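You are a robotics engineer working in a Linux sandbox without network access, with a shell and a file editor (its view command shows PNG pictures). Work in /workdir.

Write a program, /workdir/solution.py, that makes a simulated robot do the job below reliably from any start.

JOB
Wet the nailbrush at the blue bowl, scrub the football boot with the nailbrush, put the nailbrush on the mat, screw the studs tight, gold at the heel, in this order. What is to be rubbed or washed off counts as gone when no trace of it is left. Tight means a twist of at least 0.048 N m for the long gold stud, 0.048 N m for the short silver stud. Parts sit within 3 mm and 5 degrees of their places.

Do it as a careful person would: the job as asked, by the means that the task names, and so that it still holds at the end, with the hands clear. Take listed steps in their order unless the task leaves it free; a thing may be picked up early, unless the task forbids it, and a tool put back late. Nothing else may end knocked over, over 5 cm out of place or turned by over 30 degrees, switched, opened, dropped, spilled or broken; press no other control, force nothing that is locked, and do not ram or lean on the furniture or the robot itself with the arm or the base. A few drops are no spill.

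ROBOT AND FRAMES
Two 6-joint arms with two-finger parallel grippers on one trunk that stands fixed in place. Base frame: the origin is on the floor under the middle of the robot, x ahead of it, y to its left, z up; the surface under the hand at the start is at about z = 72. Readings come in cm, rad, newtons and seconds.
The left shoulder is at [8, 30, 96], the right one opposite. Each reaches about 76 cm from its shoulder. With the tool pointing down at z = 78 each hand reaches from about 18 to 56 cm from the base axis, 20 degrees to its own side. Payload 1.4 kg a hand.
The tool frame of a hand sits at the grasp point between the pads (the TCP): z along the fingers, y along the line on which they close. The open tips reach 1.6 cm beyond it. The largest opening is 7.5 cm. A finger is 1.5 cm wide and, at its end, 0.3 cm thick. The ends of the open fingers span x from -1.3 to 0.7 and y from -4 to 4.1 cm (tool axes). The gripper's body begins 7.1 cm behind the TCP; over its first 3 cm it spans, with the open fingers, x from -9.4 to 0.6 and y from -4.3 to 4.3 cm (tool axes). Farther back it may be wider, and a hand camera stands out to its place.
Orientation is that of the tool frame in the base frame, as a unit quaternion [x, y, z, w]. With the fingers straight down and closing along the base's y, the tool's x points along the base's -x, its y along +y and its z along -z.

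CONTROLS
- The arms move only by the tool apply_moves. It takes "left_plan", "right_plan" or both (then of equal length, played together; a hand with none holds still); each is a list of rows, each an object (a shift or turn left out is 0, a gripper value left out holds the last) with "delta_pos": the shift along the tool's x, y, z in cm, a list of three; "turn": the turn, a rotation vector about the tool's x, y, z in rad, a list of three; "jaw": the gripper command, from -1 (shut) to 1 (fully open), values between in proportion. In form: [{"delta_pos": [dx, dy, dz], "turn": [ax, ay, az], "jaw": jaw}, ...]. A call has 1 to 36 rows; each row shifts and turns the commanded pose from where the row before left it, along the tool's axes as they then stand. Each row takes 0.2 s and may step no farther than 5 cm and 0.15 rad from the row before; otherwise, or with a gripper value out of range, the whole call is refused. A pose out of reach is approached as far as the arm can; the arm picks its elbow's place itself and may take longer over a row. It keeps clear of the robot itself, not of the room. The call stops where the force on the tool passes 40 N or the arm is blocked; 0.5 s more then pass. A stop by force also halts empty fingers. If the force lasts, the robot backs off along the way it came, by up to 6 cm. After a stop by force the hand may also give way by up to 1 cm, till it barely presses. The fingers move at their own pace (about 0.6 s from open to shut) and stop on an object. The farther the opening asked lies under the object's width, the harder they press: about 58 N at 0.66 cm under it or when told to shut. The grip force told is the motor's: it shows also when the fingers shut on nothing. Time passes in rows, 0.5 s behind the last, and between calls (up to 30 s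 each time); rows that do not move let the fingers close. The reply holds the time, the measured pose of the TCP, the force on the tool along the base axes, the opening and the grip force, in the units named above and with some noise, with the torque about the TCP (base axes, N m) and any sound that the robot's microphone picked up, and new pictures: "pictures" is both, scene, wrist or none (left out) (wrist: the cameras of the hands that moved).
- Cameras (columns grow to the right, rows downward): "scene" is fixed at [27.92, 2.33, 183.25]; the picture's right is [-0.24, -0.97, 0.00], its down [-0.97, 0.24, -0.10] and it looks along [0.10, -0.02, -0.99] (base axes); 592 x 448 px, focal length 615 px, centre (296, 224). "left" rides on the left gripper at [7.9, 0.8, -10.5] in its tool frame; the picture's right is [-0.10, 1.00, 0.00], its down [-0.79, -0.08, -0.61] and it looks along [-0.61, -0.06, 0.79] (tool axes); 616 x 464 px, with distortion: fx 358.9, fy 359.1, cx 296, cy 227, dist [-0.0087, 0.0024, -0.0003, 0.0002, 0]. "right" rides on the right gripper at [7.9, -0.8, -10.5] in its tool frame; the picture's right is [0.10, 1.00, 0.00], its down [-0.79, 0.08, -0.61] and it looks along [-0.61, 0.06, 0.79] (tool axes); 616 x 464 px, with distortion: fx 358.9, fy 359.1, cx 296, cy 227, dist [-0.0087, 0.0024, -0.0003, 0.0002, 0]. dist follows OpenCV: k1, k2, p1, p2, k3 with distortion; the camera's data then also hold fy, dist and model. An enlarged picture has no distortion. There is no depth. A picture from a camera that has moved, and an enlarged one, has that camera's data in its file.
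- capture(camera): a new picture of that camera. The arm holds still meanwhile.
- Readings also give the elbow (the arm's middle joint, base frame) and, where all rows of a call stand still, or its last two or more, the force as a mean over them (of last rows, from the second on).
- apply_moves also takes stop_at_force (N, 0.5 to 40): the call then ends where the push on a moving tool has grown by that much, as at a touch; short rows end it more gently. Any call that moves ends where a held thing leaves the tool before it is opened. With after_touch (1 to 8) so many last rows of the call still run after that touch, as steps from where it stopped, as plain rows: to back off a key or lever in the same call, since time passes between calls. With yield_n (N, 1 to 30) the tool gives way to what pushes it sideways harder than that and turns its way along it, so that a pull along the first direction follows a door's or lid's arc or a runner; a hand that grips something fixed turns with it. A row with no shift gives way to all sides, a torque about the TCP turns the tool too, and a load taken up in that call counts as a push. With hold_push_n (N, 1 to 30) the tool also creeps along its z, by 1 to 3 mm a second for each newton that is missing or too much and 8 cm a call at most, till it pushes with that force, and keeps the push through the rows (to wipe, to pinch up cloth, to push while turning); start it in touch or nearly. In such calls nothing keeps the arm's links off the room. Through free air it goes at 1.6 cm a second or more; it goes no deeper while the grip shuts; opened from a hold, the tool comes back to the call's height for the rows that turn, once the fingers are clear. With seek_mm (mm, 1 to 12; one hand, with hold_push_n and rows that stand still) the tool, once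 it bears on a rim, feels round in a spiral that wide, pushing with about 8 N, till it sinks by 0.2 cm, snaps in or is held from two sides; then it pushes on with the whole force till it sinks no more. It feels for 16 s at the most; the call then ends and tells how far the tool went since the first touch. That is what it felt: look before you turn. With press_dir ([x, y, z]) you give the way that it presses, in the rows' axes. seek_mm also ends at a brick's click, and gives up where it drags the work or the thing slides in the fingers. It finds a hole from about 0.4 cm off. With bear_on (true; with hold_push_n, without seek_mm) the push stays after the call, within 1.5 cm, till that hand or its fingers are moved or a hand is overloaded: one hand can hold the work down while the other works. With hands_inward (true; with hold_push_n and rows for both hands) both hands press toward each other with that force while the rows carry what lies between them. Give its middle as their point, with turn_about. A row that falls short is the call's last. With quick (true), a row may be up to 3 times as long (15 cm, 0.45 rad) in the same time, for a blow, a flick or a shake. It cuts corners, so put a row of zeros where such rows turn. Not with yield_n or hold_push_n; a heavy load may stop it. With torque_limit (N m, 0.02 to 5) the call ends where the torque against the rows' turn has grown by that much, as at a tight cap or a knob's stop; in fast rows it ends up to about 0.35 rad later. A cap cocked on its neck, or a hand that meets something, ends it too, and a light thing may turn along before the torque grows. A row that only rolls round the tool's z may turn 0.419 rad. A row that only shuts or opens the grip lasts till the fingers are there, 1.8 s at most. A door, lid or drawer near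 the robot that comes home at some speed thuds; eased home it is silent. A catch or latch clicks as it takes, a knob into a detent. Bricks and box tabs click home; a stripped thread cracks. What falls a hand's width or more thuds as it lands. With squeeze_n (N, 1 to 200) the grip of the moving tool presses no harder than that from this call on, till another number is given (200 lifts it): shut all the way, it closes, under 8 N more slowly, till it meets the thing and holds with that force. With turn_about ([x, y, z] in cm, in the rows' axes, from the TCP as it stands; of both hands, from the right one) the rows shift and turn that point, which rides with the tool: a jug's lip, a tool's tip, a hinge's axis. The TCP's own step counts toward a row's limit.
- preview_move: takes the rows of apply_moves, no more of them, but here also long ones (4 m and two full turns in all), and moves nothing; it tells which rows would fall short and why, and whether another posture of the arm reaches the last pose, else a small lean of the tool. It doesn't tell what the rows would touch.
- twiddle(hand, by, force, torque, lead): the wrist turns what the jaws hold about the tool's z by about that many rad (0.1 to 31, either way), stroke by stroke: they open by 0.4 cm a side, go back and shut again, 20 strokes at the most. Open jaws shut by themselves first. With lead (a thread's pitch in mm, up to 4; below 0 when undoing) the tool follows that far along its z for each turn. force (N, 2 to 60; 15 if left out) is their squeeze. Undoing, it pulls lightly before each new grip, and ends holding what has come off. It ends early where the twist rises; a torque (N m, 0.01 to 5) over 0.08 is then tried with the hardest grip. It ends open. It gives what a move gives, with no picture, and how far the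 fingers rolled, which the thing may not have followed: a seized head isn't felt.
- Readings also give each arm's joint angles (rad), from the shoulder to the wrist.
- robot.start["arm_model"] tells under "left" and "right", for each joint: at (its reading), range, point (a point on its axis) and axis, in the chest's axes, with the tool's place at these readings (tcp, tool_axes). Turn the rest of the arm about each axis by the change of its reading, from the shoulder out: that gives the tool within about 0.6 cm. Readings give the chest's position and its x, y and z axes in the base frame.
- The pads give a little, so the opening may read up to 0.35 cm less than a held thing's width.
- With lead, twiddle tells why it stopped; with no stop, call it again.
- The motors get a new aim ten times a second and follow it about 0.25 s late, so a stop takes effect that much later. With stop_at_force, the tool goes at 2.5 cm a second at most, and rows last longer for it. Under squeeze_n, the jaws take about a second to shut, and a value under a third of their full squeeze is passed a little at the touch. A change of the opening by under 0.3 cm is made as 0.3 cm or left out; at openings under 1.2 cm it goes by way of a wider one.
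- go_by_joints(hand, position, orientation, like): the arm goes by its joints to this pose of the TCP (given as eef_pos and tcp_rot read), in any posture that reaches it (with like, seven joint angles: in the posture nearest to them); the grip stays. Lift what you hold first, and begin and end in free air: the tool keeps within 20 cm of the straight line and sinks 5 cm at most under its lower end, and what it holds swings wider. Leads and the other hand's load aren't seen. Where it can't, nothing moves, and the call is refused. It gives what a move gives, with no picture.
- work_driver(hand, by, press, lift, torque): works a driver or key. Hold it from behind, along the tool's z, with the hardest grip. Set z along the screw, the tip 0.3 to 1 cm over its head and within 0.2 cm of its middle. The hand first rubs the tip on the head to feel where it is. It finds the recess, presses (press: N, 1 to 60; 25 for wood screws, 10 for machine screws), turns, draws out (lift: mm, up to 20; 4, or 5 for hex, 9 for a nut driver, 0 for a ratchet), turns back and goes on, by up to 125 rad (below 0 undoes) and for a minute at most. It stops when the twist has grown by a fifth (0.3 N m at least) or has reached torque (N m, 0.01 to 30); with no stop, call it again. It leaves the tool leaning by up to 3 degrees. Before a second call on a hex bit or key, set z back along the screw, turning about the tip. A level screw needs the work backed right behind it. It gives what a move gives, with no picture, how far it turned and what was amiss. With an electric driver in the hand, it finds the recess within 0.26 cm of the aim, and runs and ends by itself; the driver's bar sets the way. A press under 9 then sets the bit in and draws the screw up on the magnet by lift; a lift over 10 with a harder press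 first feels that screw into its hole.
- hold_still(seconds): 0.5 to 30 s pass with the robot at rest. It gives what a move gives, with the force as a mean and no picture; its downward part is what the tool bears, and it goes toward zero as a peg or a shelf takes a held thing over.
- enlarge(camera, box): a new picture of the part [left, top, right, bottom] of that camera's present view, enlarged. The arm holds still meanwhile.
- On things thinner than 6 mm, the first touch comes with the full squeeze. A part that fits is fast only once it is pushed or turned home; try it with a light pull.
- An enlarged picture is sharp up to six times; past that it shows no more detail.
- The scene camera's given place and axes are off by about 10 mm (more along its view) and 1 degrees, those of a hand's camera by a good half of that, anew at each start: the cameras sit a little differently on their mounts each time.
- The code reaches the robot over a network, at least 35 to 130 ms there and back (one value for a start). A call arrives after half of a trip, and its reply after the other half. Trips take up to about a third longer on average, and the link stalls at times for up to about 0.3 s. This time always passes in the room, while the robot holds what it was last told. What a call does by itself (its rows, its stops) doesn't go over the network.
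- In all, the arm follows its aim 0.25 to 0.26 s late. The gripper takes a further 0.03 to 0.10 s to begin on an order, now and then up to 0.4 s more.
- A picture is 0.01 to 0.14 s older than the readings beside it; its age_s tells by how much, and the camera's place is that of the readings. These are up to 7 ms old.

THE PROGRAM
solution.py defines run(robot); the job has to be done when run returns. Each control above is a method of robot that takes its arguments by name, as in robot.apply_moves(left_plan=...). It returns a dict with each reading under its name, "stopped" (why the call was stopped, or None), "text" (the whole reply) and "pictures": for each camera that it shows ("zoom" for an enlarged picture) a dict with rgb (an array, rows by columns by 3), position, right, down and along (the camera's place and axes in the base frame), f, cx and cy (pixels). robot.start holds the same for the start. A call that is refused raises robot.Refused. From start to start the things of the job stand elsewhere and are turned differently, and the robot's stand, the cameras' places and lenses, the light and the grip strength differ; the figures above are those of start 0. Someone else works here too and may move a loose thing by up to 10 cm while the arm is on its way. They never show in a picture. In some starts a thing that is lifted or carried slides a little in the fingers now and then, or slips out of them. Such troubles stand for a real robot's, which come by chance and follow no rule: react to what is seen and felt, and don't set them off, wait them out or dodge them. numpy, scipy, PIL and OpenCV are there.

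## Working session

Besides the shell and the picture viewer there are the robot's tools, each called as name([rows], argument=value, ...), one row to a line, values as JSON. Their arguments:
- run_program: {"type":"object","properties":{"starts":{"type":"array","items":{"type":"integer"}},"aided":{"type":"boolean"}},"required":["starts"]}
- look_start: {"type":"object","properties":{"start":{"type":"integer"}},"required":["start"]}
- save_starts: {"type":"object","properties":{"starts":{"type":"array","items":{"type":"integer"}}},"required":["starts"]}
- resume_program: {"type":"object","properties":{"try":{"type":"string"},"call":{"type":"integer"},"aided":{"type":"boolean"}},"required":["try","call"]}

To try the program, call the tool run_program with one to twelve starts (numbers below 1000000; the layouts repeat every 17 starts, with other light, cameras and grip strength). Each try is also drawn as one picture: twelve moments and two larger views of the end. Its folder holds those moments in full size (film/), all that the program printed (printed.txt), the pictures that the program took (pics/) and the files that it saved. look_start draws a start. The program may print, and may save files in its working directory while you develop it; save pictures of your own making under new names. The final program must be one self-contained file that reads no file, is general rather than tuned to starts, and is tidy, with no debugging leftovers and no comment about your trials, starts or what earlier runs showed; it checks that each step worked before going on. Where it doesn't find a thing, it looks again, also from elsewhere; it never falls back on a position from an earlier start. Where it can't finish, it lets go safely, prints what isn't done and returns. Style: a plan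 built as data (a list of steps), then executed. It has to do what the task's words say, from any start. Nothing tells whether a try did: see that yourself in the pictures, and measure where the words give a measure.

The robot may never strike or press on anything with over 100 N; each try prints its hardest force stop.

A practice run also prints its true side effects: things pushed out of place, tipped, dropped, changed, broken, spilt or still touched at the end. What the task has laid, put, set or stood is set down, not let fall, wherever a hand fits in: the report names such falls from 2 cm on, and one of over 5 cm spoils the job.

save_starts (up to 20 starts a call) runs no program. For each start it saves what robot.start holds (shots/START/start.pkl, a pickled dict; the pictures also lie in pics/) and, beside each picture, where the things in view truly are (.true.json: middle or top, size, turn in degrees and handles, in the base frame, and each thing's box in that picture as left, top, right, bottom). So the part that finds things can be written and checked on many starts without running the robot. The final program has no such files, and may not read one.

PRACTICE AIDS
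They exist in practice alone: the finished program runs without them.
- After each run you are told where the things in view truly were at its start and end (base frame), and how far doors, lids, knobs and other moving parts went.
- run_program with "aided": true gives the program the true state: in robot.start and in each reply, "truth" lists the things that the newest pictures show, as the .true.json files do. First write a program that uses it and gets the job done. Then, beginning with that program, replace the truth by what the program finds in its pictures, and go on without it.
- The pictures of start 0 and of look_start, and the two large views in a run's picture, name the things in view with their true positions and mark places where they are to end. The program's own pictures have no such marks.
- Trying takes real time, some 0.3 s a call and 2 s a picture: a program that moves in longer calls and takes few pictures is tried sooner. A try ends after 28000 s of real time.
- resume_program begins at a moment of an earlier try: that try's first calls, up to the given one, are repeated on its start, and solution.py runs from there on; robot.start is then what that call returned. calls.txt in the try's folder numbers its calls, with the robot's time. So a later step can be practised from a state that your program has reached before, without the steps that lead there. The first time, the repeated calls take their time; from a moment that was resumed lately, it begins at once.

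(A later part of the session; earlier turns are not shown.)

```bash
cd /workdir && ls -R runs/002_start0 | head -40; cat runs/002_start0/printed.txt | cut -c1-600 | head -20; cat runs/002_start0/calls.txt; python3 -c "
import cv2,glob,numpy as np
fs=sorted(glob.glob('runs/002_start0/pics/*zoom*.png'))
ims=[cv2.resize(cv2.imread(f),(616,462)) for f in fs]
cv2.imwrite('v/a.png',np.vstack([np.hstack(ims[:2]),np.hstack(ims[2:4])]))
"
```

```text
runs/002_start0:
calls.txt
film
film.png
pics
printed.txt
solution.py

runs/002_start0/film:
00_0s.png
01_0s.png
02_0s.png
03_0s.png
04_0s.png
05_0s.png
06_0s.png
07_0s.png
08_0s.png
09_0s.png
10_0s.png
11_0s.png

runs/002_start0/pics:
000_left.json
000_left.png
000_right.json
000_right.png
000_scene.json
000_scene.png
001_zoom.json
001_zoom.png
002_zoom.json
002_zoom.png
003_zoom.json
003_zoom.png
004_zoom.json
004_zoom.png
dict_keys(['stopped', 'text', 'clock', 'left_eef_pos', 'left_tcp_rot', 'left_contact_force', 'left_moment', 'left_opening', 'left_grip_force', 'left_joint angles', 'left_elbow', 'right_eef_pos', 'right_tcp_rot', 'right_contact_force', 'right_moment', 'right_opening', 'right_grip_force', 'right_joint angles', 'right_elbow', 'chest position', 'chest axes', 'truth', 'pictures', 'arm_model'])
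['Refused', 'start']
<class 'list'> [{'name': 'nailbrush', 'centre': [37.1, -24.2, 74.1], 'size': [10.5, 3.8, 3.7], 'yaw': 94.0, 'tilt': 0, 'foot_top_z': [72.3, 76.0]}, {'name': 'blue bowl', 'centre': [54.9, -23.9, 74.5], 'size': [13.2, 12.9, 5.0], 'yaw': -18.0, 'tilt': 0, 'foot_top_z': [72.0, 77.0]}, {'name': 'football boot', 'centre': [50.0, 9.0, 82.0], 'size': [27.0, 10.3, 8.9], 'yaw': -90.0, 'tilt': 0, 'foot_top_z': [77.5, 86.4]}, {'name': 'mat', 'top': [36.5, -25.0, 72.3], 'size': [17.0, 10.0], 'yaw': -90.0}, {'name': 'long gold stud', 'centre': [40.4, 15.7, 74.1], 'size': [2.0, 1.7, 2.4], 'yaw': -122.0, 'til
{'name': 'nailbrush', 'centre': [37.1, -24.2, 74.1], 'size': [10.5, 3.8, 3.7], 'yaw': 94.0, 'tilt': 0, 'foot_top_z': [72.3, 76.0]}
{'name': 'blue bowl', 'centre': [54.9, -23.9, 74.5], 'size': [13.2, 12.9, 5.0], 'yaw': -18.0, 'tilt': 0, 'foot_top_z': [72.0, 77.0]}
{'name': 'football boot', 'centre': [50.0, 9.0, 82.0], 'size': [27.0, 10.3, 8.9], 'yaw': -90.0, 'tilt': 0, 'foot_top_z': [77.5, 86.4]}
{'name': 'long gold stud', 'centre': [40.4, 15.7, 74.1], 'size': [2.0, 1.7, 2.4], 'yaw': -122.0, 'tilt': 0, 'foot_top_z': [72.9, 75.3]}
{'name': 'long gold stud', 'centre': [28.1, 5.3, 72.8], 'size': [2.0, 1.7, 2.4], 'yaw': 9.0, 'tilt': 90, 'foot_top_z': [72.0, 73.7]}
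{'name': 'short silver stud', 'centre': [35.8, 26.9, 73.9], 'size': [2.0, 1.7, 2.0], 'yaw': 66.0, 'tilt': 0, 'foot_top_z': [72.9, 74.9]}
{'name': 'short silver stud', 'centre': [37.5, 11.5, 74.3], 'size': [2.0, 1.7, 2.0], 'yaw': -39.0, 'tilt': 0, 'foot_top_z': [73.3, 75.3]}
{'name': 'short silver stud', 'centre': [41.5, 4.5, 73.9], 'size': [2.0, 1.7, 2.0], 'yaw': 89.0, 'tilt': 0, 'foot_top_z': [72.9, 74.9]}
{'name': 'short silver stud', 'centre': [42.5, -9.2, 73.9], 'size': [2.0, 1.7, 2.0], 'yaw': 153.0, 'tilt': 0, 'foot_top_z': [72.9, 74.9]}
6.10 times; it has an f, cx and cy of its own
{'position': array([31.71, 31.06, 98.86]), 'right': array([0.1073, 0.9941, 0.014 ]), 'down': array([ 0.7832, -0.0932,  0.6148]), 'along': array([ 0.6125, -0.055 , -0.7885]), 'f': 2189.6, 'cx': 1569.7, 'cy': 901.0, 'age_s': 0.102, 'rgb': (462, 616, 3)}
6.11 times; it has an f, cx and cy of its own
{'position': array([31.72, 31.06, 98.86]), 'right': array([0.1072, 0.9941, 0.0141]), 'down': array([ 0.7832, -0.0932,  0.6149]), 'along': array([ 0.6126, -0.0549, -0.7885]), 'f': 2194.5, 'cx': 774.3, 'cy': 1391.6, 'age_s': 0.102, 'rgb': (462, 616, 3)}
6.58 times; it has an f, cx and cy of its own
{'position': array([ 27.92,   2.33, 183.25]), 'right': array([-0.2382, -0.9712,  0.    ]), 'down': array([-0.9661,  0.2369, -0.103 ]), 'along': array([ 0.1   , -0.0245, -0.9947]), 'f': 4048.2, 'cx': 368.4, 'cy': -200.3, 'age_s': 0.088, 'rgb': (448, 592, 3)}
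3.29 times; it has an f, cx and cy of its own
{'position': array([ 27.92,   2.33, 183.25]), 'right': array([-0.2382, -0.9712,  0.    ]), 'down': array([-0.9661,  0.2369, -0.103 ]), 'along': array([ 0.1   , -0.0245, -0.9947]), 'f': 2024.1, 'cx': 513.1, 'cy': 409.8, 'age_s': 0.088, 'rgb': (448, 592, 3)}
1 0.1 s enlarge
2 0.2 s enlarge
3 0.3 s enlarge
4 0.4 s enlarge
```

View /workdir/v/a.png

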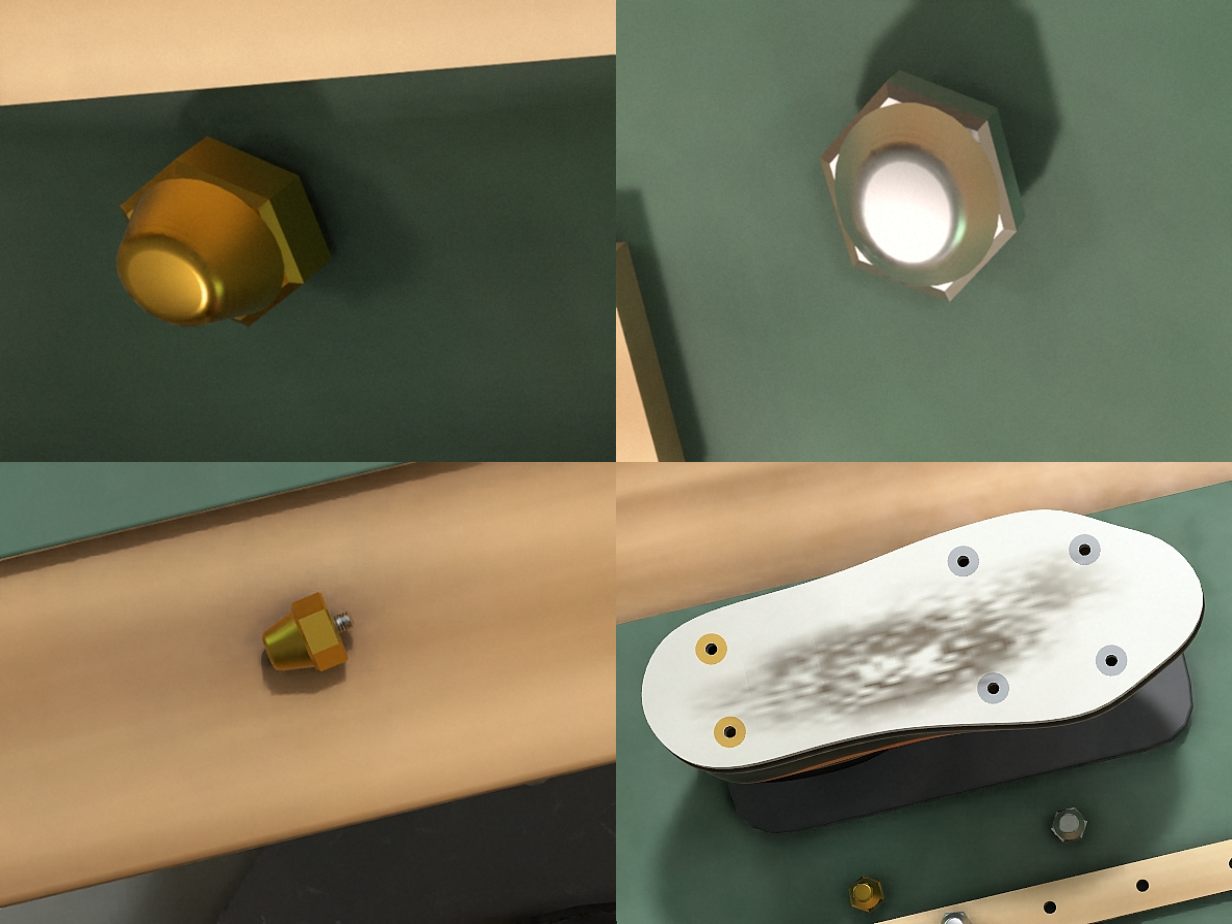

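```bash
cd /workdir && mkdir -p src && cat > src/kin0.py <<'EOF'
import numpy as np, pickle
from scipy.spatial.transform import Rotation as Rot
def rot(axis, a):
    return Rot.from_rotvec(np.asarray(axis,float)/np.linalg.norm(axis)*a).as_matrix()
class Kin:
    def __init__(s, m, chest):
        idx=[i for i in range(7) if m['range'][i][1]>m['range'][i][0]]
        s.idx=idx
        s.at=np.array(m['at'])[idx]; s.rng=np.array(m['range'])[idx]
        s.pt=np.array(m['point'])[idx]+chest; s.ax=np.array(m['axis'])[idx]
        s.ax/=np.linalg.norm(s.ax,axis=1)[:,None]
        s.p0=np.array(m['tcp'])+chest
        u,_,vt=np.linalg.svd(np.array(m['tool_axes']).T); s.R0=u@vt
    def fk(s,q,jac=False):
        R=np.eye(3);t=np.zeros(3);A=[];P=[]
        for i in range(6):
            A.append(R@s.ax[i]);P.append(R@s.pt[i]+t)
            a=s.ax[i];th=q[i]-s.at[i]
            K=np.array([[0,-a[2],a[1]],[a[2],0,-a[0]],[-a[1],a[0],0]])
            Ri=np.eye(3)+np.sin(th)*K+(1-np.cos(th))*K@K
            t=R@(s.pt[i]-Ri@s.pt[i])+t;R=R@Ri
        p=R@s.p0+t;Rt=R@s.R0
        if not jac: return p,Rt
        A=np.array(A);P=np.array(P)
        return p,Rt,np.vstack([np.cross(A,p-P).T,A.T]),P
    def ik(s,p,R,q=None):
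        q=s.at.copy() if q is None else q.copy()
        for it in range(60):
            pp,RR,J,_=s.fk(q,True)
            e=np.r_[p-pp,20*Rot.from_matrix(R@RR.T).as_rotvec()]
            if np.linalg.norm(e)<0.02: return q
            J=J*np.r_[1,1,1,20,20,20][:,None]
            dq=np.linalg.solve(J.T@J+1.0*np.eye(6),J.T@e)
            dq*=min(1,0.4/np.abs(dq).max())
            q=np.clip(q+dq,s.rng[:,0]+.02,s.rng[:,1]-.02)
        return None
def tool(yaw,tilt):
    return rot([0,0,1],yaw)@rot([0,1,0],-tilt)@np.diag([-1.,1,-1])
EOF
cat > /tmp/a.py <<'EOF'
import sys; sys.path.insert(0,'/workdir/src')
from kin0 import *
d=pickle.load(open('/workdir/shots/0/start.pkl','rb'))
K={h:Kin(d['arm_model'][h],np.array(d['chest position'])) for h in ('left','right')}
print(K['left'].fk(K['left'].at))
# sockets from zoom picture
import json
c=json.load(open('/workdir/runs/002_start0/pics/004_zoom.json'))
for u,v in [(711,649),(730,732),(963,561),(993,688),(1085,549),(1111,660)]:
    u=(u-616)*592/616; v=(v-462)*448/462
    r=np.array(c['along'])+np.array(c['right'])*(u-c['cx'])/c['f']+np.array(c['down'])*(v-c['cy'])/c['f']
    print(np.array(c['position'])+r*(86.4-c['position'][2])/r[2])
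for h,p in [('left',(53,0.5,87.6)),('left',(58,5.5,87.6)),('left',(63,0.5,87.6)),('right',(63,0.5,87.6)),('left',(63.3,7,87.6)),('left',(62,19,87.6)),('left',(48,24,87.6))]:
    print(h,p)
    for tilt in (-20,0,10,20,30,40,45,50,55,60,70):
        print('%4d'%tilt,''.join('#' if K[h].ik(np.array(p),tool(np.radians(y),np.radians(tilt))) is not None else '.' for y in range(-180,180,10)))
EOF
python3 /tmp/a.py
```

```text
(array([39.75, 30.35, 88.38]), array([[-0.999931  ,  0.00980983,  0.00646256],
       [ 0.00989079,  0.99987146,  0.01261851],
       [-0.00633794,  0.01268156, -0.9998995 ]]))
[53.40501968 17.22075013 86.4       ]
[49.31958811 17.22358163 86.4       ]
[54.72821002  4.79967365 86.4       ]
[48.44449353  4.84097907 86.4       ]
[53.92818271 -0.90395175 86.4       ]
[48.43531113 -0.82602854 86.4       ]
left (53, 0.5, 87.6)
 -20 ...#.......................#........
   0 ....................................
  10 ....................................
  20 ....................................
  30 .........############...............
  40 .........#############..............
  45 ........##############..............
  50 ........##############..............
  55 ........###############.............
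  60 ........###############.............
  70 ........###############.............
left (58, 5.5, 87.6)
 -20 ....................................
   0 ....................................
  10 ....................................
  20 ....................................
  30 ............########................
  40 ..........############..............
  45 ..........############..............
  50 .........##############.............
  55 .........##############.............
  60 .........##############.............
  70 .........##############.............
left (63, 0.5, 87.6)
 -20 ....................................
   0 ....................................
  10 ....................................
  20 ....................................
  30 ....................................
  40 ....................................
  45 .............######.................
  50 ............########................
  55 ...........#########................
  60 ...........##########...............
  70 ..........############..............
right (63, 0.5, 87.6)
 -20 ....................................
   0 ....................................
  10 ....................................
  20 ....................................
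  30 ....................................
  40 ....................................
  45 ...................#####............
  50 .................########...........
  55 .................#########..........
  60 ................##########..........
  70 ................###########.........
left (63.3, 7, 87.6)
 -20 ....................................
   0 ....................................
  10 ....................................
  20 ....................................
  30 ....................................
  40 .............#######................
  45 ............#########...............
  50 ...........##########...............
  55 ...........###########..............
  60 ..........############..............
  70 ..........#############.............
left (62, 19, 87.6)
 -20 .............................#......
   0 ....................................
  10 ....................................
  20 ....................................
  30 .............#########..............
  40 ...........############.............
  45 ...........#############............
  50 ...........#############............
  55 ...........#############............
  60 ..........##############............
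  70 ..........###############...........
left (48, 24, 87.6)
 -20 .....#######............######......
   0 .....#########################......
  10 ......########################......
  20 ......#######################.......
  30 .......######################.......
  40 .......#####################........
  45 ........####################........
  50 ........###################.........
  55 .........##################.........
  60 .........#################..........
  70 ..........################..........
```

```bash
cd /workdir && cat > solution.py <<'EOF'
import numpy as np, cv2, os, sys, time, pickle
from scipy.spatial.transform import Rotation as Rot
def run(robot):
    print(os.getcwd(), os.path.exists('/workdir/src/kin0.py'), os.cpu_count())
    last=[robot.start]
    def show(tag,r,h='left'):
        p=np.array(r[h+'_eef_pos']); R=Rot.from_quat(r[h+'_tcp_rot'])
        p0=np.array(last[0][h+'_eef_pos']); R0=Rot.from_quat(last[0][h+'_tcp_rot'])
        print(tag,'t',r['clock'],p,'d',np.round(R0.inv().apply(p-p0),2),np.round((R0.inv()*R).as_rotvec(),3),'F',r[h+'_contact_force'],r[h+'_moment'],r[h+'_opening'],r['stopped'],'%.1f'%(time.time()-t0))
        last[0]=r
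    t0=time.time()
    def mv(tag,rows,**k):
        r=robot.apply_moves(left_plan=rows,**k); show(tag,r); return r
    r=mv('zero',[{}]); print(r['text'])
    mv('zero',[{}]);mv('zero',[{}]*5)
    mv('up6',[{'delta_pos':[0,0,-2]}]*3)
    mv('zero',[{}]);mv('zero',[{}]*3)
    for i in range(6): mv('x+.1',[{'delta_pos':[.1,0,0]}])
    for i in range(6): mv('x-.1',[{'delta_pos':[-.1,0,0]}])
    for i in range(6): mv('y+.1',[{'delta_pos':[0,.1,0]}])
    for i in range(6): mv('y-.1',[{'delta_pos':[0,-.1,0]}])
    for i in range(6): mv('z+.1',[{'delta_pos':[0,0,.1]}])
    for i in range(6): mv('z-.1',[{'delta_pos':[0,0,-.1]}])
    mv('y+5',[{'delta_pos':[0,2.5,0]}]*2)
    mv('y-5',[{'delta_pos':[0,-2.5,0]}]*2)
    mv('x+5',[{'delta_pos':[2.5,0,0]}]*2)
    mv('x-5',[{'delta_pos':[-2.5,0,0]}]*2)
    mv('rz',[{'turn':[0,0,.1]}]*5)
    mv('rz',[{'turn':[0,0,-.1]}]*5)
    mv('ry',[{'turn':[0,.1,0]}]*5)
    mv('ry',[{'turn':[0,-.1,0]}]*5)
    mv('still36',[{}]*36)
    for j in (0.5,0,-0.5,-1):
        mv('jaw',[{'jaw':j}],pictures='wrist')
    r=robot.enlarge(camera='left',box=[200,120,400,270])
    print(robot.preview_move(left_plan=[{'delta_pos':[-30,0,0]}])['text'])
    # turn the hand so that the scene camera sees its side
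    mv('side',[{'delta_pos':[0,-3,-1]}]*8)
    r=mv('side',[{'turn':[0.14,0,0],'jaw':1}]*10,pictures='scene')
    c=r['pictures']['scene']
    def px(p):
        d=np.array(p)-c['position']; z=d@c['along']; return c['cx']+c['f']*(d@c['right'])/z,c['cy']+c['f']*(d@c['down'])/z
    R=Rot.from_quat(r['left_tcp_rot']).as_matrix()
    u,v=px(np.array(r['left_eef_pos'])-R[:,2]*10)
    robot.enlarge(camera='scene',box=[u-130,v-100,u+130,v+100])
    print(time.time()-t0)
EOF
```

```text
(no output)
```

run_program(starts=[0], aided=true)

```text
start 0: the program ran to its end; ended at 64 s after 60 calls; force stops 0; side effects: none; picture: runs/003_start0/film.png
truly, at the start (base frame, cm): nailbrush middle [37.1, -24.2, 74.1], turned 94.0 degrees; blue bowl middle [54.9, -23.9, 74.5], turned -18.0 degrees; football boot middle [50.0, 9.0, 82.0], turned -90.0 degrees; mat top [36.5, -25.0, 72.3], turned -90.0 degrees; long gold stud middle [40.4, 15.7, 74.1], turned -122.0 degrees; long gold stud middle [28.1, 5.3, 72.8], turned 9.0 degrees; short silver stud middle [35.8, 26.9, 73.9], turned 66.0 degrees; short silver stud middle [37.5, 11.5, 74.3], turned -39.0 degrees; short silver stud middle [41.5, 4.5, 73.9], turned 89.0 degrees; short silver stud middle [42.5, -9.2, 73.9], turned 153.0 degrees; iron shoe last middle [50.0, 9.0, 79.0], turned -90.0 degrees; small green work board middle [45.0, 9.0, 72.9], turned -90.0 degrees; leaflet middle [80.9, 43.5, 85.3], turned -90.0 degrees
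truly, at the end (base frame, cm): nailbrush middle [37.1, -24.2, 74.1], turned 94.0 degrees; blue bowl middle [54.9, -23.9, 74.5], turned -18.0 degrees; football boot middle [50.0, 9.0, 82.0], turned -90.0 degrees; mat top [36.5, -25.0, 72.3], turned -90.0 degrees; long gold stud middle [40.4, 15.7, 74.1], turned -122.0 degrees; long gold stud middle [28.1, 5.3, 72.8], turned 9.0 degrees; short silver stud middle [35.8, 26.9, 73.9], turned 66.0 degrees; short silver stud middle [37.5, 11.5, 74.3], turned -39.0 degrees; short silver stud middle [41.5, 4.5, 73.9], turned 89.0 degrees; short silver stud middle [42.5, -9.2, 73.9], turned 153.0 degrees; iron shoe last middle [50.0, 9.0, 79.0], turned -90.0 degrees; small green work board middle [45.0, 9.0, 72.9], turned -90.0 degrees
5, -0.1, -0.3] [0.0, -0.02, -0.03] 7.51 None 30.2
z-.1 t 34.1 [39.63 30.35 94.01] d [ 0.01  0.   -0.01] [0. 0. 0.] F [-0.3, 0.5, -0.7] [0.0, 0.0, -0.01] 7.51 None 31.5
z-.1 t 35.0 [39.62 30.35 94.02] d [ 0.01  0.   -0.01] [0.    0.002 0.   ] F [-1.4, 0.4, -1.1] [-0.01, -0.02, 0.03] 7.51 None 32.2
z-.1 t 35.8 [39.61 30.35 94.03] d [ 0.01  0.   -0.01] [0. 0. 0.] F [-2.1, 0.6, -1.4] [0.0, -0.05, 0.0] 7.51 None 32.9
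y+5 t 36.8 [39.66 34.97 94.4 ] d [-0.    4.62 -0.31] [-0.004 -0.012 -0.024] F [-5.0, -0.4, -1.6] [-0.04, -0.07, 0.05] 7.51 None 33.8
y-5 t 37.8 [40.   30.63 94.42] d [-0.28 -4.34 -0.09] [ 0.002 -0.002  0.048] F [0.9, -0.9, 0.0] [0.06, -0.02, -0.04] 7.51 None 34.7
x+5 t 38.8 [34.6  30.44 94.44] d [ 5.39 -0.37 -0.11] [ 0.002  0.034 -0.016] F [3.0, 0.1, 1.5] [0.01, 0.01, -0.05] 7.51 None 35.5
x-5 t 39.8 [39.84 30.43 94.5 ] d [-5.24  0.09 -0.15] [-0.002 -0.048 -0.   ] F [-3.1, 0.2, -1.9] [0.03, 0.0, -0.07] 7.51 None 36.8
rz t 41.4 [40.05 30.32 94.63] d [-0.22 -0.1  -0.13] [0.004 0.01  0.446] F [2.4, 0.8, 0.7] [0.03, 0.03, 0.04] 7.51 None 38.2
rz t 43.0 [39.63 30.11 94.59] d [ 0.28 -0.38  0.03] [-0.001  0.003 -0.406] F [-3.0, -0.6, -0.9] [0.01, -0.02, -0.07] 7.51 None 39.7
ry t 44.2 [39.8  30.02 94.39] d [-0.17 -0.08  0.2 ] [ 0.007  0.2   -0.03 ] F [-6.4, -0.5, -2.3] [-0.01, -0.04, -0.03] 7.51 None 40.7
ry t 45.8 [38.88 30.19 94.17] d [0.87 0.14 0.39] [-0.007 -0.417 -0.011] F [2.8, -0.6, 1.9] [0.02, 0.01, 0.04] 7.51 None 42.4
still36 t 53.6 [39.65 30.23 94.08] d [-0.73  0.05  0.27] [-0.001 -0.034 -0.002] F [4.4, -1.0, 1.3] [0.03, 0.06, 0.0] 7.51 None 47.1
jaw t 54.6 [39.65 30.24 94.09] d [-0.    0.01 -0.01] [-0.    -0.004 -0.   ] F [4.7, -0.6, 1.2] [0.0, 0.04, 0.0] 5.6 None 50.8
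jaw t 55.7 [39.64 30.24 94.09] d [ 0.01 -0.   -0.  ] [0. 0. 0.] F [3.6, -0.2, 1.1] [0.05, 0.06, -0.02] 3.8 None 52.3
jaw t 56.7 [39.64 30.25 94.08] d [0.   0.01 0.01] [0. 0. 0.] F [1.6, 0.2, 1.1] [0.05, 0.02, -0.02] 1.91 None 53.8
jaw t 57.7 [39.64 30.25 94.08] d [0. 0. 0.] [0. 0. 0.] F [2.7, -0.5, 1.1] [0.02, 0.05, 0.01] 0.0 None 55.4
left hand would fall short: row 1 (row 1: joint 4 at its end (1 is at the shoulder); short by 14.4 cm and 0.0 rad; no clear posture reaches the last pose from here)
side t 60.2 [ 37.45   6.06 101.84] d [ -0.39 -24.09  -8.35] [ 0.038 -0.037  0.015] F [-4.3, 3.1, -2.5] [-0.02, -0.02, -0.09] 0.0 None 58.6
side t 63.7 [ 37.08   6.16 101.11] d [0.58 0.1  0.58] [ 1.299  0.01  -0.052] F [0.1, 0.9, 0.7] [0.01, 0.03, 0.04] 7.49 None 62.4
63.12579345703125
```

```bash
cd /workdir; cat $(ls -d runs/* | tail -1)/printed.txt; ls $(ls -d runs/* | tail -1)/pics
```

```text
/workdir/runs/003_start0 True 2
zero t 0.8 [39.78 30.38 88.38] d [-0.01  0.02  0.  ] [-0.     0.    -0.002] F [0.4, -0.4, -0.9] [-0.02, -0.01, -0.01] 7.51 None 0.7
clock: 0.8
left_eef_pos: [39.78, 30.38, 88.38]
left_tcp_rot: [0.004, 1.0, 0.006, 0.004]
left_contact_force: [0.4, -0.4, -0.9]
left_mean force: [0.05, -0.05, -0.07]
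left_moment: [-0.02, -0.01, -0.01]
left_opening: 7.51
left_grip_force: 0.2
left_joint angles: [-0.003, 0.464, 0.0, 1.635, 1.035, 1.583, -0.012]
left_elbow: [19.8, 30.0, 119.59]
right_eef_pos: [39.74, -30.5, 88.36]
right_tcp_rot: [-0.001, 1.0, -0.007, 0.003]
right_contact_force: [0.3, 0.0, 0.1]
right_mean force: [0.12, -0.02, 0.01]
right_moment: [0.03, -0.02, 0.01]
right_opening: 7.51
right_grip_force: 0.0
right_joint angles: [-0.007, 0.466, 0.0, 1.635, 1.037, 1.585, -0.009]
right_elbow: [19.8, -30.09, 119.6]
left joints allow a turn about the tool's z of: [2.094, -2.094]
chest position: [-0.01, 0.0, 96.01]
chest axes: [[1.0, 0.0, 0.0], [0.0, 1.0, 0.0], [0.0, 0.0, 1.0]]
zero t 1.6 [39.78 30.38 88.38] d [0. 0. 0.] [0. 0. 0.] F [-0.1, 0.6, -0.3] [-0.03, -0.03, 0.03] 7.51 None 1.4
zero t 3.2 [39.78 30.38 88.38] d [0. 0. 0.] [0. 0. 0.] F [-0.3, 0.8, -0.1] [0.03, 0.01, 0.02] 7.51 None 2.5
up6 t 4.5 [40.06 30.32 93.18] d [-0.32 -0.   -4.8 ] [0.    0.002 0.002] F [-0.2, 0.8, -1.8] [-0.02, -0.08, -0.07] 7.51 None 3.6
zero t 5.3 [39.49 30.31 93.35] d [ 0.57 -0.01 -0.17] [0.    0.024 0.   ] F [-0.4, 0.7, -2.1] [0.0, -0.04, 0.01] 7.51 None 4.3
zero t 6.5 [39.5  30.31 93.36] d [-0.01  0.   -0.01] [0. 0. 0.] F [-1.0, -0.3, -2.3] [-0.02, -0.05, -0.03] 7.51 None 5.8
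x+.1 t 7.3 [39.51 30.32 93.38] d [-0.01  0.01 -0.02] [0. 0. 0.] F [-1.1, 0.8, -1.8] [-0.02, -0.07, -0.03] 7.51 None 6.5
x+.1 t 8.1 [39.52 30.33 93.39] d [-0.01  0.01 -0.01] [-0.    -0.002 -0.   ] F [1.2, -0.3, -1.1] [0.0, -0.02, 0.0] 7.51 None 7.2
x+.1 t 8.9 [39.56 30.3  93.54] d [-0.04 -0.03 -0.15] [-0.    -0.004 -0.   ] F [2.3, -0.9, -2.5] [-0.02, 0.0, -0.03] 7.51 None 7.9
x+.1 t 9.8 [39.54 30.33 93.6 ] d [ 0.02  0.03 -0.06] [-0.    -0.004 -0.   ] F [3.2, 0.6, -1.1] [-0.02, -0.05, -0.01] 7.51 None 8.6
x+.1 t 10.6 [39.56 30.33 93.77] d [-0.02  0.   -0.17] [-0.    -0.004 -0.   ] F [3.7, -0.5, 0.3] [0.0, -0.08, 0.06] 7.51 None 9.3
x+.1 t 11.4 [39.52 30.31 93.84] d [ 0.04 -0.02 -0.07] [-0.    -0.004 -0.   ] F [5.5, 0.0, 1.6] [0.01, -0.01, -0.01] 7.51 None 10.4
x-.1 t 12.2 [39.5  30.32 93.84] d [0.02 0.01 0.  ] [0.    0.002 0.   ] F [3.6, 0.7, 0.7] [0.0, -0.03, 0.01] 7.51 None 11.1
x-.1 t 13.0 [39.49 30.32 93.84] d [ 0.01 -0.    0.  ] [0. 0. 0.] F [1.8, 0.5, -0.1] [0.02, 0.0, 0.01] 7.51 None 11.8
x-.1 t 13.8 [39.49 30.34 93.84] d [0.   0.02 0.  ] [0. 0. 0.] F [0.5, 0.1, -0.7] [0.01, -0.02, -0.01] 7.51 None 12.4
x-.1 t 14.6 [39.49 30.33 93.84] d [-0.   -0.01 -0.  ] [0. 0. 0.] F [-0.8, 0.8, -1.8] [-0.02, -0.04, -0.01] 7.51 None 13.1
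x-.1 t 15.4 [39.5  30.34 93.85] d [-0.01  0.01 -0.01] [0. 0. 0.] F [-1.4, 0.0, -0.9] [0.01, -0.03, 0.0] 7.51 None 13.8
x-.1 t 16.2 [39.5  30.33 93.86] d [-0.   -0.01 -0.01] [0. 0. 0.] F [-2.2, 0.4, -1.8] [0.02, -0.07, -0.03] 7.51 None 14.4
y+.1 t 17.1 [39.5  30.38 93.87] d [ 0.    0.05 -0.01] [ 0.     0.    -0.002] F [-2.8, 0.1, -2.4] [-0.02, -0.05, 0.0] 7.51 None 15.6
y+.1 t 17.9 [39.5  30.41 93.88] d [ 0.    0.03 -0.01] [0. 0. 0.] F [-3.1, -0.4, -2.1] [-0.03, -0.05, 0.03] 7.51 None 16.2
y+.1 t 18.7 [39.52 30.44 93.91] d [-0.02  0.03 -0.03] [ 0.     0.    -0.002] F [-2.7, 0.2, -2.4] [-0.04, -0.06, 0.01] 7.51 None 16.8
y+.1 t 19.5 [39.54 30.45 93.95] d [-0.02  0.01 -0.04] [0. 0. 0.] F [-4.4, -0.8, -2.1] [-0.02, -0.01, 0.01] 7.51 None 17.5
y+.1 t 20.3 [39.55 30.47 93.95] d [-0.01  0.02  0.  ] [-0.    -0.002 -0.   ] F [-2.9, -1.3, -2.6] [-0.03, -0.04, 0.04] 7.51 None 18.0
y+.1 t 21.1 [39.55 30.57 93.98] d [ 0.    0.1  -0.03] [-0.002  0.     0.   ] F [-2.8, -2.1, -2.0] [-0.03, -0.05, 0.03] 7.51 None 18.6
y-.1 t 21.9 [39.55 30.58 93.99] d [ 0.    0.01 -0.01] [ 0.002 -0.    -0.   ] F [-1.4, -1.5, -1.5] [-0.01, -0.04, 0.07] 7.51 None 19.3
y-.1 t 22.7 [39.56 30.57 93.99] d [-0.01 -0.01 -0.  ] [0. 0. 0.] F [-2.9, -1.1, -2.0] [0.01, -0.05, 0.06] 7.51 None 20.5
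y-.1 t 23.6 [39.57 30.56 94.  ] d [-0.01 -0.01 -0.01] [0. 0. 0.] F [-2.4, -0.4, -2.0] [0.02, -0.06, 0.0] 7.51 None 21.3
y-.1 t 24.4 [39.56 30.47 93.98] d [ 0.01 -0.09  0.02] [ 0.    -0.     0.002] F [-3.3, -1.2, -1.5] [-0.01, -0.04, 0.0] 7.51 None 21.9
y-.1 t 25.2 [39.58 30.41 94.  ] d [-0.02 -0.06 -0.02] [0. 0. 0.] F [-3.0, 0.3, -1.5] [0.02, -0.03, -0.01] 7.51 None 22.6
y-.1 t 26.0 [39.58 30.39 94.01] d [-0.   -0.02 -0.01] [ 0.    -0.     0.002] F [-3.3, 0.6, -1.3] [0.0, -0.04, -0.03] 7.51 None 23.4
z+.1 t 26.8 [39.6  30.37 94.01] d [-0.02 -0.02 -0.  ] [-0.    -0.002 -0.   ] F [-2.9, 0.4, -1.8] [-0.01, -0.01, 0.01] 7.51 None 24.3
z+.1 t 27.6 [39.62 30.37 94.01] d [-0.02  0.    0.  ] [0. 0. 0.] F [-2.6, 0.1, -1.0] [0.0, 0.02, -0.05] 7.51 None 25.0
z+.1 t 28.5 [39.64 30.36 94.01] d [-0.02 -0.01 -0.  ] [-0.    -0.002 -0.   ] F [-0.8, 0.7, -0.4] [-0.04, 0.0, -0.02] 7.51 None 26.3
z+.1 t 29.3 [39.65 30.36 94.  ] d [-0.01 -0.    0.01] [0. 0. 0.] F [0.2, 0.4, -0.2] [-0.01, -0.02, -0.03] 7.51 None 26.9
z+.1 t 30.1 [39.65 30.36 94.  ] d [0. 0. 0.] [0. 0. 0.] F [-0.3, 0.1, 0.0] [-0.01, 0.05, 0.0] 7.51 None 27.6
z+.1 t 30.9 [39.65 30.36 93.99] d [ 0.   -0.    0.01] [0. 0. 0.] F [2.4, 0.8, 0.8] [0.02, 0.04, 0.0] 7.51 None 28.2
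z-.1 t 31.7 [39.65 30.36 93.99] d [0. 0. 0.] [0. 0. 0.] F [0.4, -1.1, 1.2] [-0.02, 0.06, -0.03] 7.51 None 28.8
z-.1 t 32.5 [39.64 30.35 94.  ] d [ 0.01 -0.01 -0.01] [0. 0. 0.] F [0.6, 1.0, -0.5] [-0.03, -0.03, -0.04] 7.51 None 29.6
z-.1 t 33.3 [39.64 30.35 94.  ] d [0. 0. 0.] [0. 0. 0.] F [-0.5, -0.1, -0.3] [0.0, -0.02, -0.03] 7.51 None 30.2
z-.1 t 34.1 [39.63 30.35 94.01] d [ 0.01  0.   -0.01] [0. 0. 0.] F [-0.3, 0.5, -0.7] [0.0, 0.0, -0.01] 7.51 None 31.5
z-.1 t 35.0 [39.62 30.35 94.02] d [ 0.01  0.   -0.01] [0.    0.002 0.   ] F [-1.4, 0.4, -1.1] [-0.01, -0.02, 0.03] 7.51 None 32.2
z-.1 t 35.8 [39.61 30.35 94.03] d [ 0.01  0.   -0.01] [0. 0. 0.] F [-2.1, 0.6, -1.4] [0.0, -0.05, 0.0] 7.51 None 32.9
y+5 t 36.8 [39.66 34.97 94.4 ] d [-0.    4.62 -0.31] [-0.004 -0.012 -0.024] F [-5.0, -0.4, -1.6] [-0.04, -0.07, 0.05] 7.51 None 33.8
y-5 t 37.8 [40.   30.63 94.42] d [-0.28 -4.34 -0.09] [ 0.002 -0.002  0.048] F [0.9, -0.9, 0.0] [0.06, -0.02, -0.04] 7.51 None 34.7
x+5 t 38.8 [34.6  30.44 94.44] d [ 5.39 -0.37 -0.11] [ 0.002  0.034 -0.016] F [3.0, 0.1, 1.5] [0.01, 0.01, -0.05] 7.51 None 35.5
x-5 t 39.8 [39.84 30.43 94.5 ] d [-5.24  0.09 -0.15] [-0.002 -0.048 -0.   ] F [-3.1, 0.2, -1.9] [0.03, 0.0, -0.07] 7.51 None 36.8
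rz t 41.4 [40.05 30.32 94.63] d [-0.22 -0.1  -0.13] [0.004 0.01  0.446] F [2.4, 0.8, 0.7] [0.03, 0.03, 0.04] 7.51 None 38.2
rz t 43.0 [39.63 30.11 94.59] d [ 0.28 -0.38  0.03] [-0.001  0.003 -0.406] F [-3.0, -0.6, -0.9] [0.01, -0.02, -0.07] 7.51 None 39.7
ry t 44.2 [39.8  30.02 94.39] d [-0.17 -0.08  0.2 ] [ 0.007  0.2   -0.03 ] F [-6.4, -0.5, -2.3] [-0.01, -0.04, -0.03] 7.51 None 40.7
ry t 45.8 [38.88 30.19 94.17] d [0.87 0.14 0.39] [-0.007 -0.417 -0.011] F [2.8, -0.6, 1.9] [0.02, 0.01, 0.04] 7.51 None 42.4
still36 t 53.6 [39.65 30.23 94.08] d [-0.73  0.05  0.27] [-0.001 -0.034 -0.002] F [4.4, -1.0, 1.3] [0.03, 0.06, 0.0] 7.51 None 47.1
jaw t 54.6 [39.65 30.24 94.09] d [-0.    0.01 -0.01] [-0.    -0.004 -0.   ] F [4.7, -0.6, 1.2] [0.0, 0.04, 0.0] 5.6 None 50.8
jaw t 55.7 [39.64 30.24 94.09] d [ 0.01 -0.   -0.  ] [0. 0. 0.] F [3.6, -0.2, 1.1] [0.05, 0.06, -0.02] 3.8 None 52.3
jaw t 56.7 [39.64 30.25 94.08] d [0.   0.01 0.01] [0. 0. 0.] F [1.6, 0.2, 1.1] [0.05, 0.02, -0.02] 1.91 None 53.8
jaw t 57.7 [39.64 30.25 94.08] d [0. 0. 0.] [0. 0. 0.] F [2.7, -0.5, 1.1] [0.02, 0.05, 0.01] 0.0 None 55.4
left hand would fall short: row 1 (row 1: joint 4 at its end (1 is at the shoulder); short by 14.4 cm and 0.0 rad; no clear posture reaches the last pose from here)
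side t 60.2 [ 37.45   6.06 101.84] d [ -0.39 -24.09  -8.35] [ 0.038 -0.037  0.015] F [-4.3, 3.1, -2.5] [-0.02, -0.02, -0.09] 0.0 None 58.6
side t 63.7 [ 37.08   6.16 101.11] d [0.58 0.1  0.58] [ 1.299  0.01  -0.052] F [0.1, 0.9, 0.7] [0.01, 0.03, 0.04] 7.49 None 62.4
63.12579345703125
000_left.json
000_left.png
000_right.json
000_right.png
000_scene.json
000_scene.png
061_left.json
061_left.png
062_left.json
062_left.png
063_left.json
063_left.png
064_left.json
064_left.png
065_zoom.json
065_zoom.png
069_scene.json
069_scene.png
070_zoom.json
070_zoom.png
```

```bash
cd /workdir && cat > sheet.py <<'EOF'
import sys, cv2, numpy as np, os
def sheet(fs, out, cols=3, w=616, h=464):
    ims=[]
    for f in fs:
        im=cv2.imread(f) if isinstance(f,str) else f
        s=min(w/im.shape[1],h/im.shape[0]); im=cv2.resize(im,None,fx=s,fy=s,interpolation=cv2.INTER_AREA)
        c=np.zeros((h,w,3),np.uint8); c[:im.shape[0],:im.shape[1]]=im[:h,:w]
        if isinstance(f,str): cv2.putText(c,os.path.basename(f)[:-4],(3,14),0,.5,(0,0,255),1)
        ims.append(c)
    while len(ims)%cols: ims.append(ims[0]*0)
    cv2.imwrite(out,np.vstack([np.hstack(ims[i:i+cols]) for i in range(0,len(ims),cols)]))
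if __name__=='__main__':
    cols=int(sys.argv[1]); w=int(sys.argv[2])
    sheet(sys.argv[3:],'/workdir/v/a.png',cols,w,w*464//616)
EOF
python3 sheet.py 3 616 runs/003_start0/pics/06[1345]*.png runs/003_start0/pics/069*.png runs/003_start0/pics/07*.png
```

```text
(no output)
```

View /workdir/v/a.png

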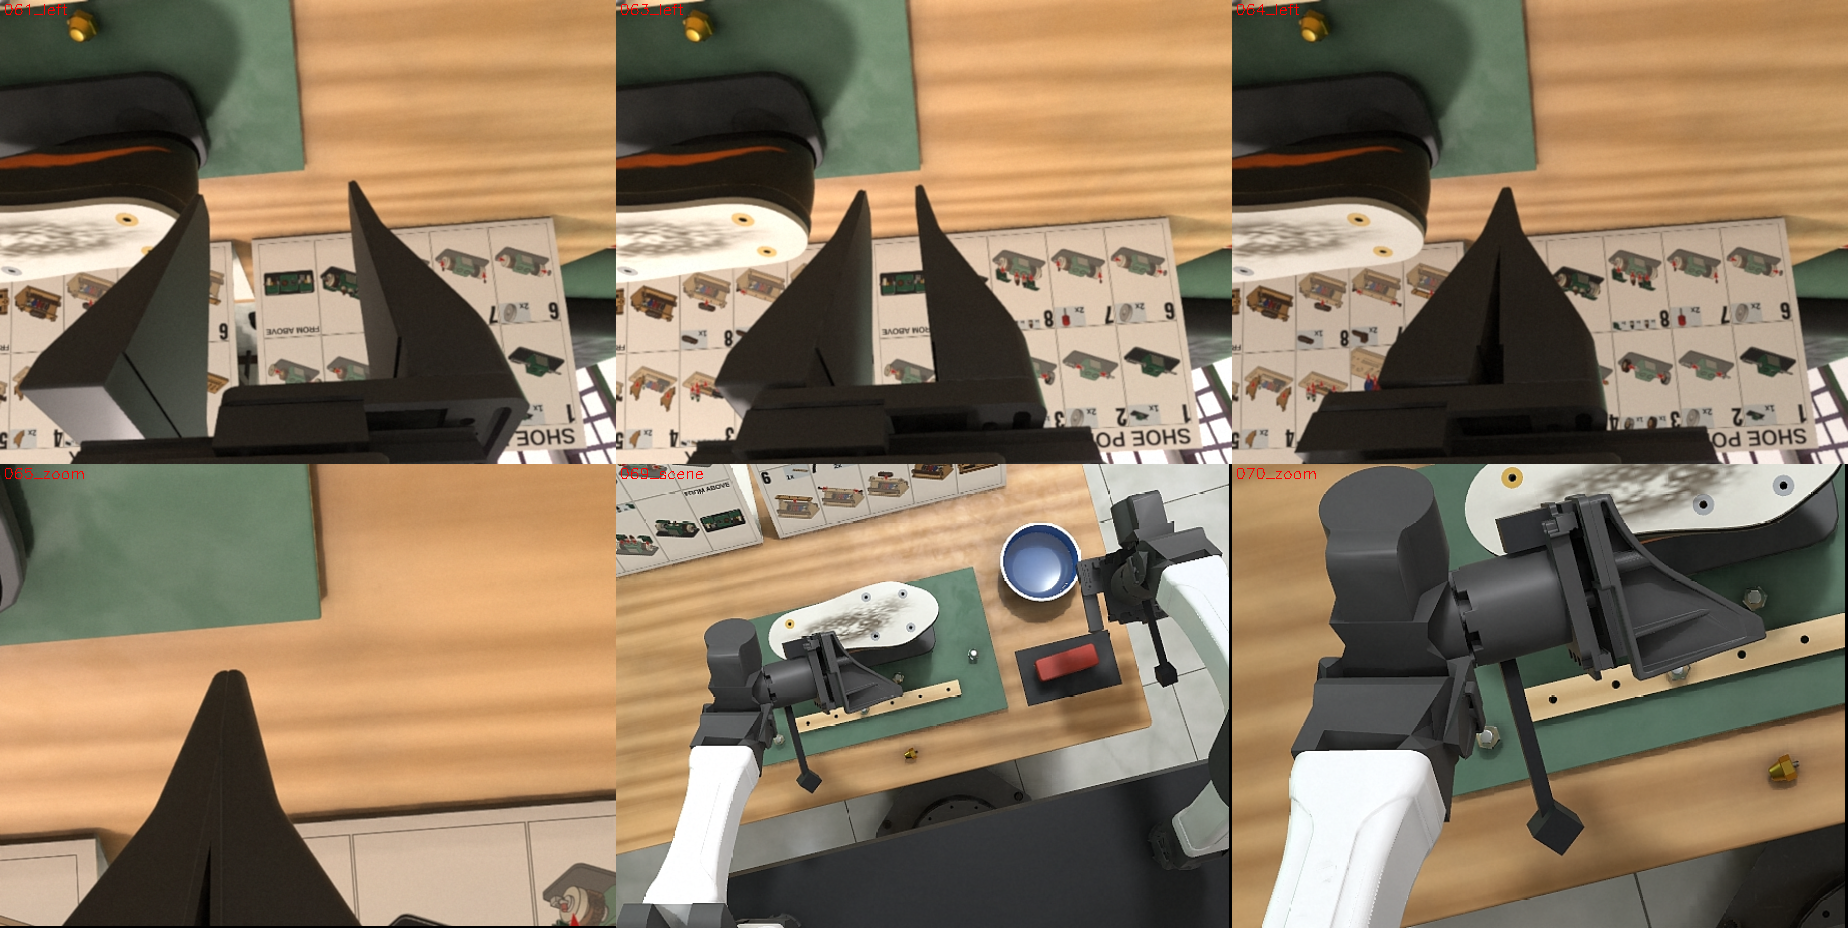

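View /workdir/runs/003_start0/film.png

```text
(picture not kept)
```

```bash
cd /workdir && cat > src/lib0.py <<'EOF'
import numpy as np, pickle, time, cv2
from scipy.spatial.transform import Rotation as Rot
from kin0 import *
class Arm:
    def __init__(s,robot,h,log):
        s.robot=robot;s.h=h;s.log=log;s.r=robot.start
        s.K=Kin(robot.start['arm_model'][h],np.array(robot.start['chest position']))
        s.p,s.R=s.meas()
    def meas(s):
        return np.array(s.r[s.h+'_eef_pos']),Rot.from_quat(s.r[s.h+'_tcp_rot']).as_matrix()
    def q(s): return np.array(s.r[s.h+'_joint angles'])[s.K.idx]
    def note(s,tag,r):
        s.r=r
        d={k:v for k,v in r.items() if k!='pictures'}
        d['pictures']={c:dict(p) for c,p in r.get('pictures',{}).items()}
        s.log.append((tag,s.h,s.p.copy(),s.R.copy(),d)); return r
    def rows(s,poses,step=3,turn=.14):
        out=[]
        for p,R in poses:
            rv=Rot.from_matrix(s.R.T@R).as_rotvec()
            n=max(1,int(np.ceil(max(np.linalg.norm(p-s.p)/step,np.linalg.norm(rv)/turn))))
            dp=(p-s.p)/n; dR=Rot.from_rotvec(rv/n).as_matrix()
            for i in range(n):
                out.append({'delta_pos':(s.R.T@dp).tolist(),'turn':(rv/n).tolist()})
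                s.p=s.p+dp;s.R=s.R@dR
        return out
    def go(s,p,R,tag='',still=0,step=3,turn=.14,jaw=None,**k):
        rows=s.rows([(np.array(p,float),R)],step,turn)+[{} for _ in range(still)]
        if jaw is not None: rows[0]['jaw']=jaw
        return s.note(tag,s.robot.apply_moves(**{s.h+'_plan':rows},**k))
    def jump(s,p,R,tag='jump'):
        s.p=np.array(p,float);s.R=R
        return s.note(tag,s.robot.go_by_joints(hand=s.h,position=list(map(float,p)),orientation=Rot.from_matrix(R).as_quat().tolist()))
EOF
cat > solution.py <<'EOF'
import sys; sys.path.insert(0,'/workdir/src')
from lib0 import *
def run(robot):
    log=[]; t0=time.time()
    try:
        A=Arm(robot,'left',log)
        A.go(A.p+[0,0,8],A.R,'up')
        p=np.array([48,14,96.]);R=tool(-.3,.6)
        print(A.jump(p,R)['text'])
        for i in range(3): A.go(A.p,A.R,'still',still=4)
        q0=A.K.ik(p,R)
        big=np.array([.03,.03,.03,.08,.08,.08])
        for f in [.25,.5,.75,1,1,.75,.5,.25,0,-.25,-.5,-.75,-1,-1,-.75,-.5,-.25,0,.25,.5,.55,.6,.65,.7,.75,.8]:
            A.go(*A.K.fk(q0+f*big),'ramp',still=2,pictures='wrist')
        rng=np.random.default_rng(1)
        n=0
        while n<24:
            R=tool(rng.uniform(-1.1,.6),rng.uniform(.0,.75))
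            look=R@np.array([-.61,-.06,.79])
            cam=np.array([50,9,86.4])+rng.uniform(-2,2,3)*[1,1,0]-look*rng.uniform(19,27)+R[:,0]*-4
            p=cam-R@[7.9,.8,-10.5]
            if p[2]<92 or cam[2]<93 or A.K.ik(p,R) is None: continue
            A.go(p,R,'view',still=3,pictures='wrist'); n+=1
    finally:
        pickle.dump(log,open('log.pkl','wb')); print(time.time()-t0)
EOF
```

```text
(no output)
```

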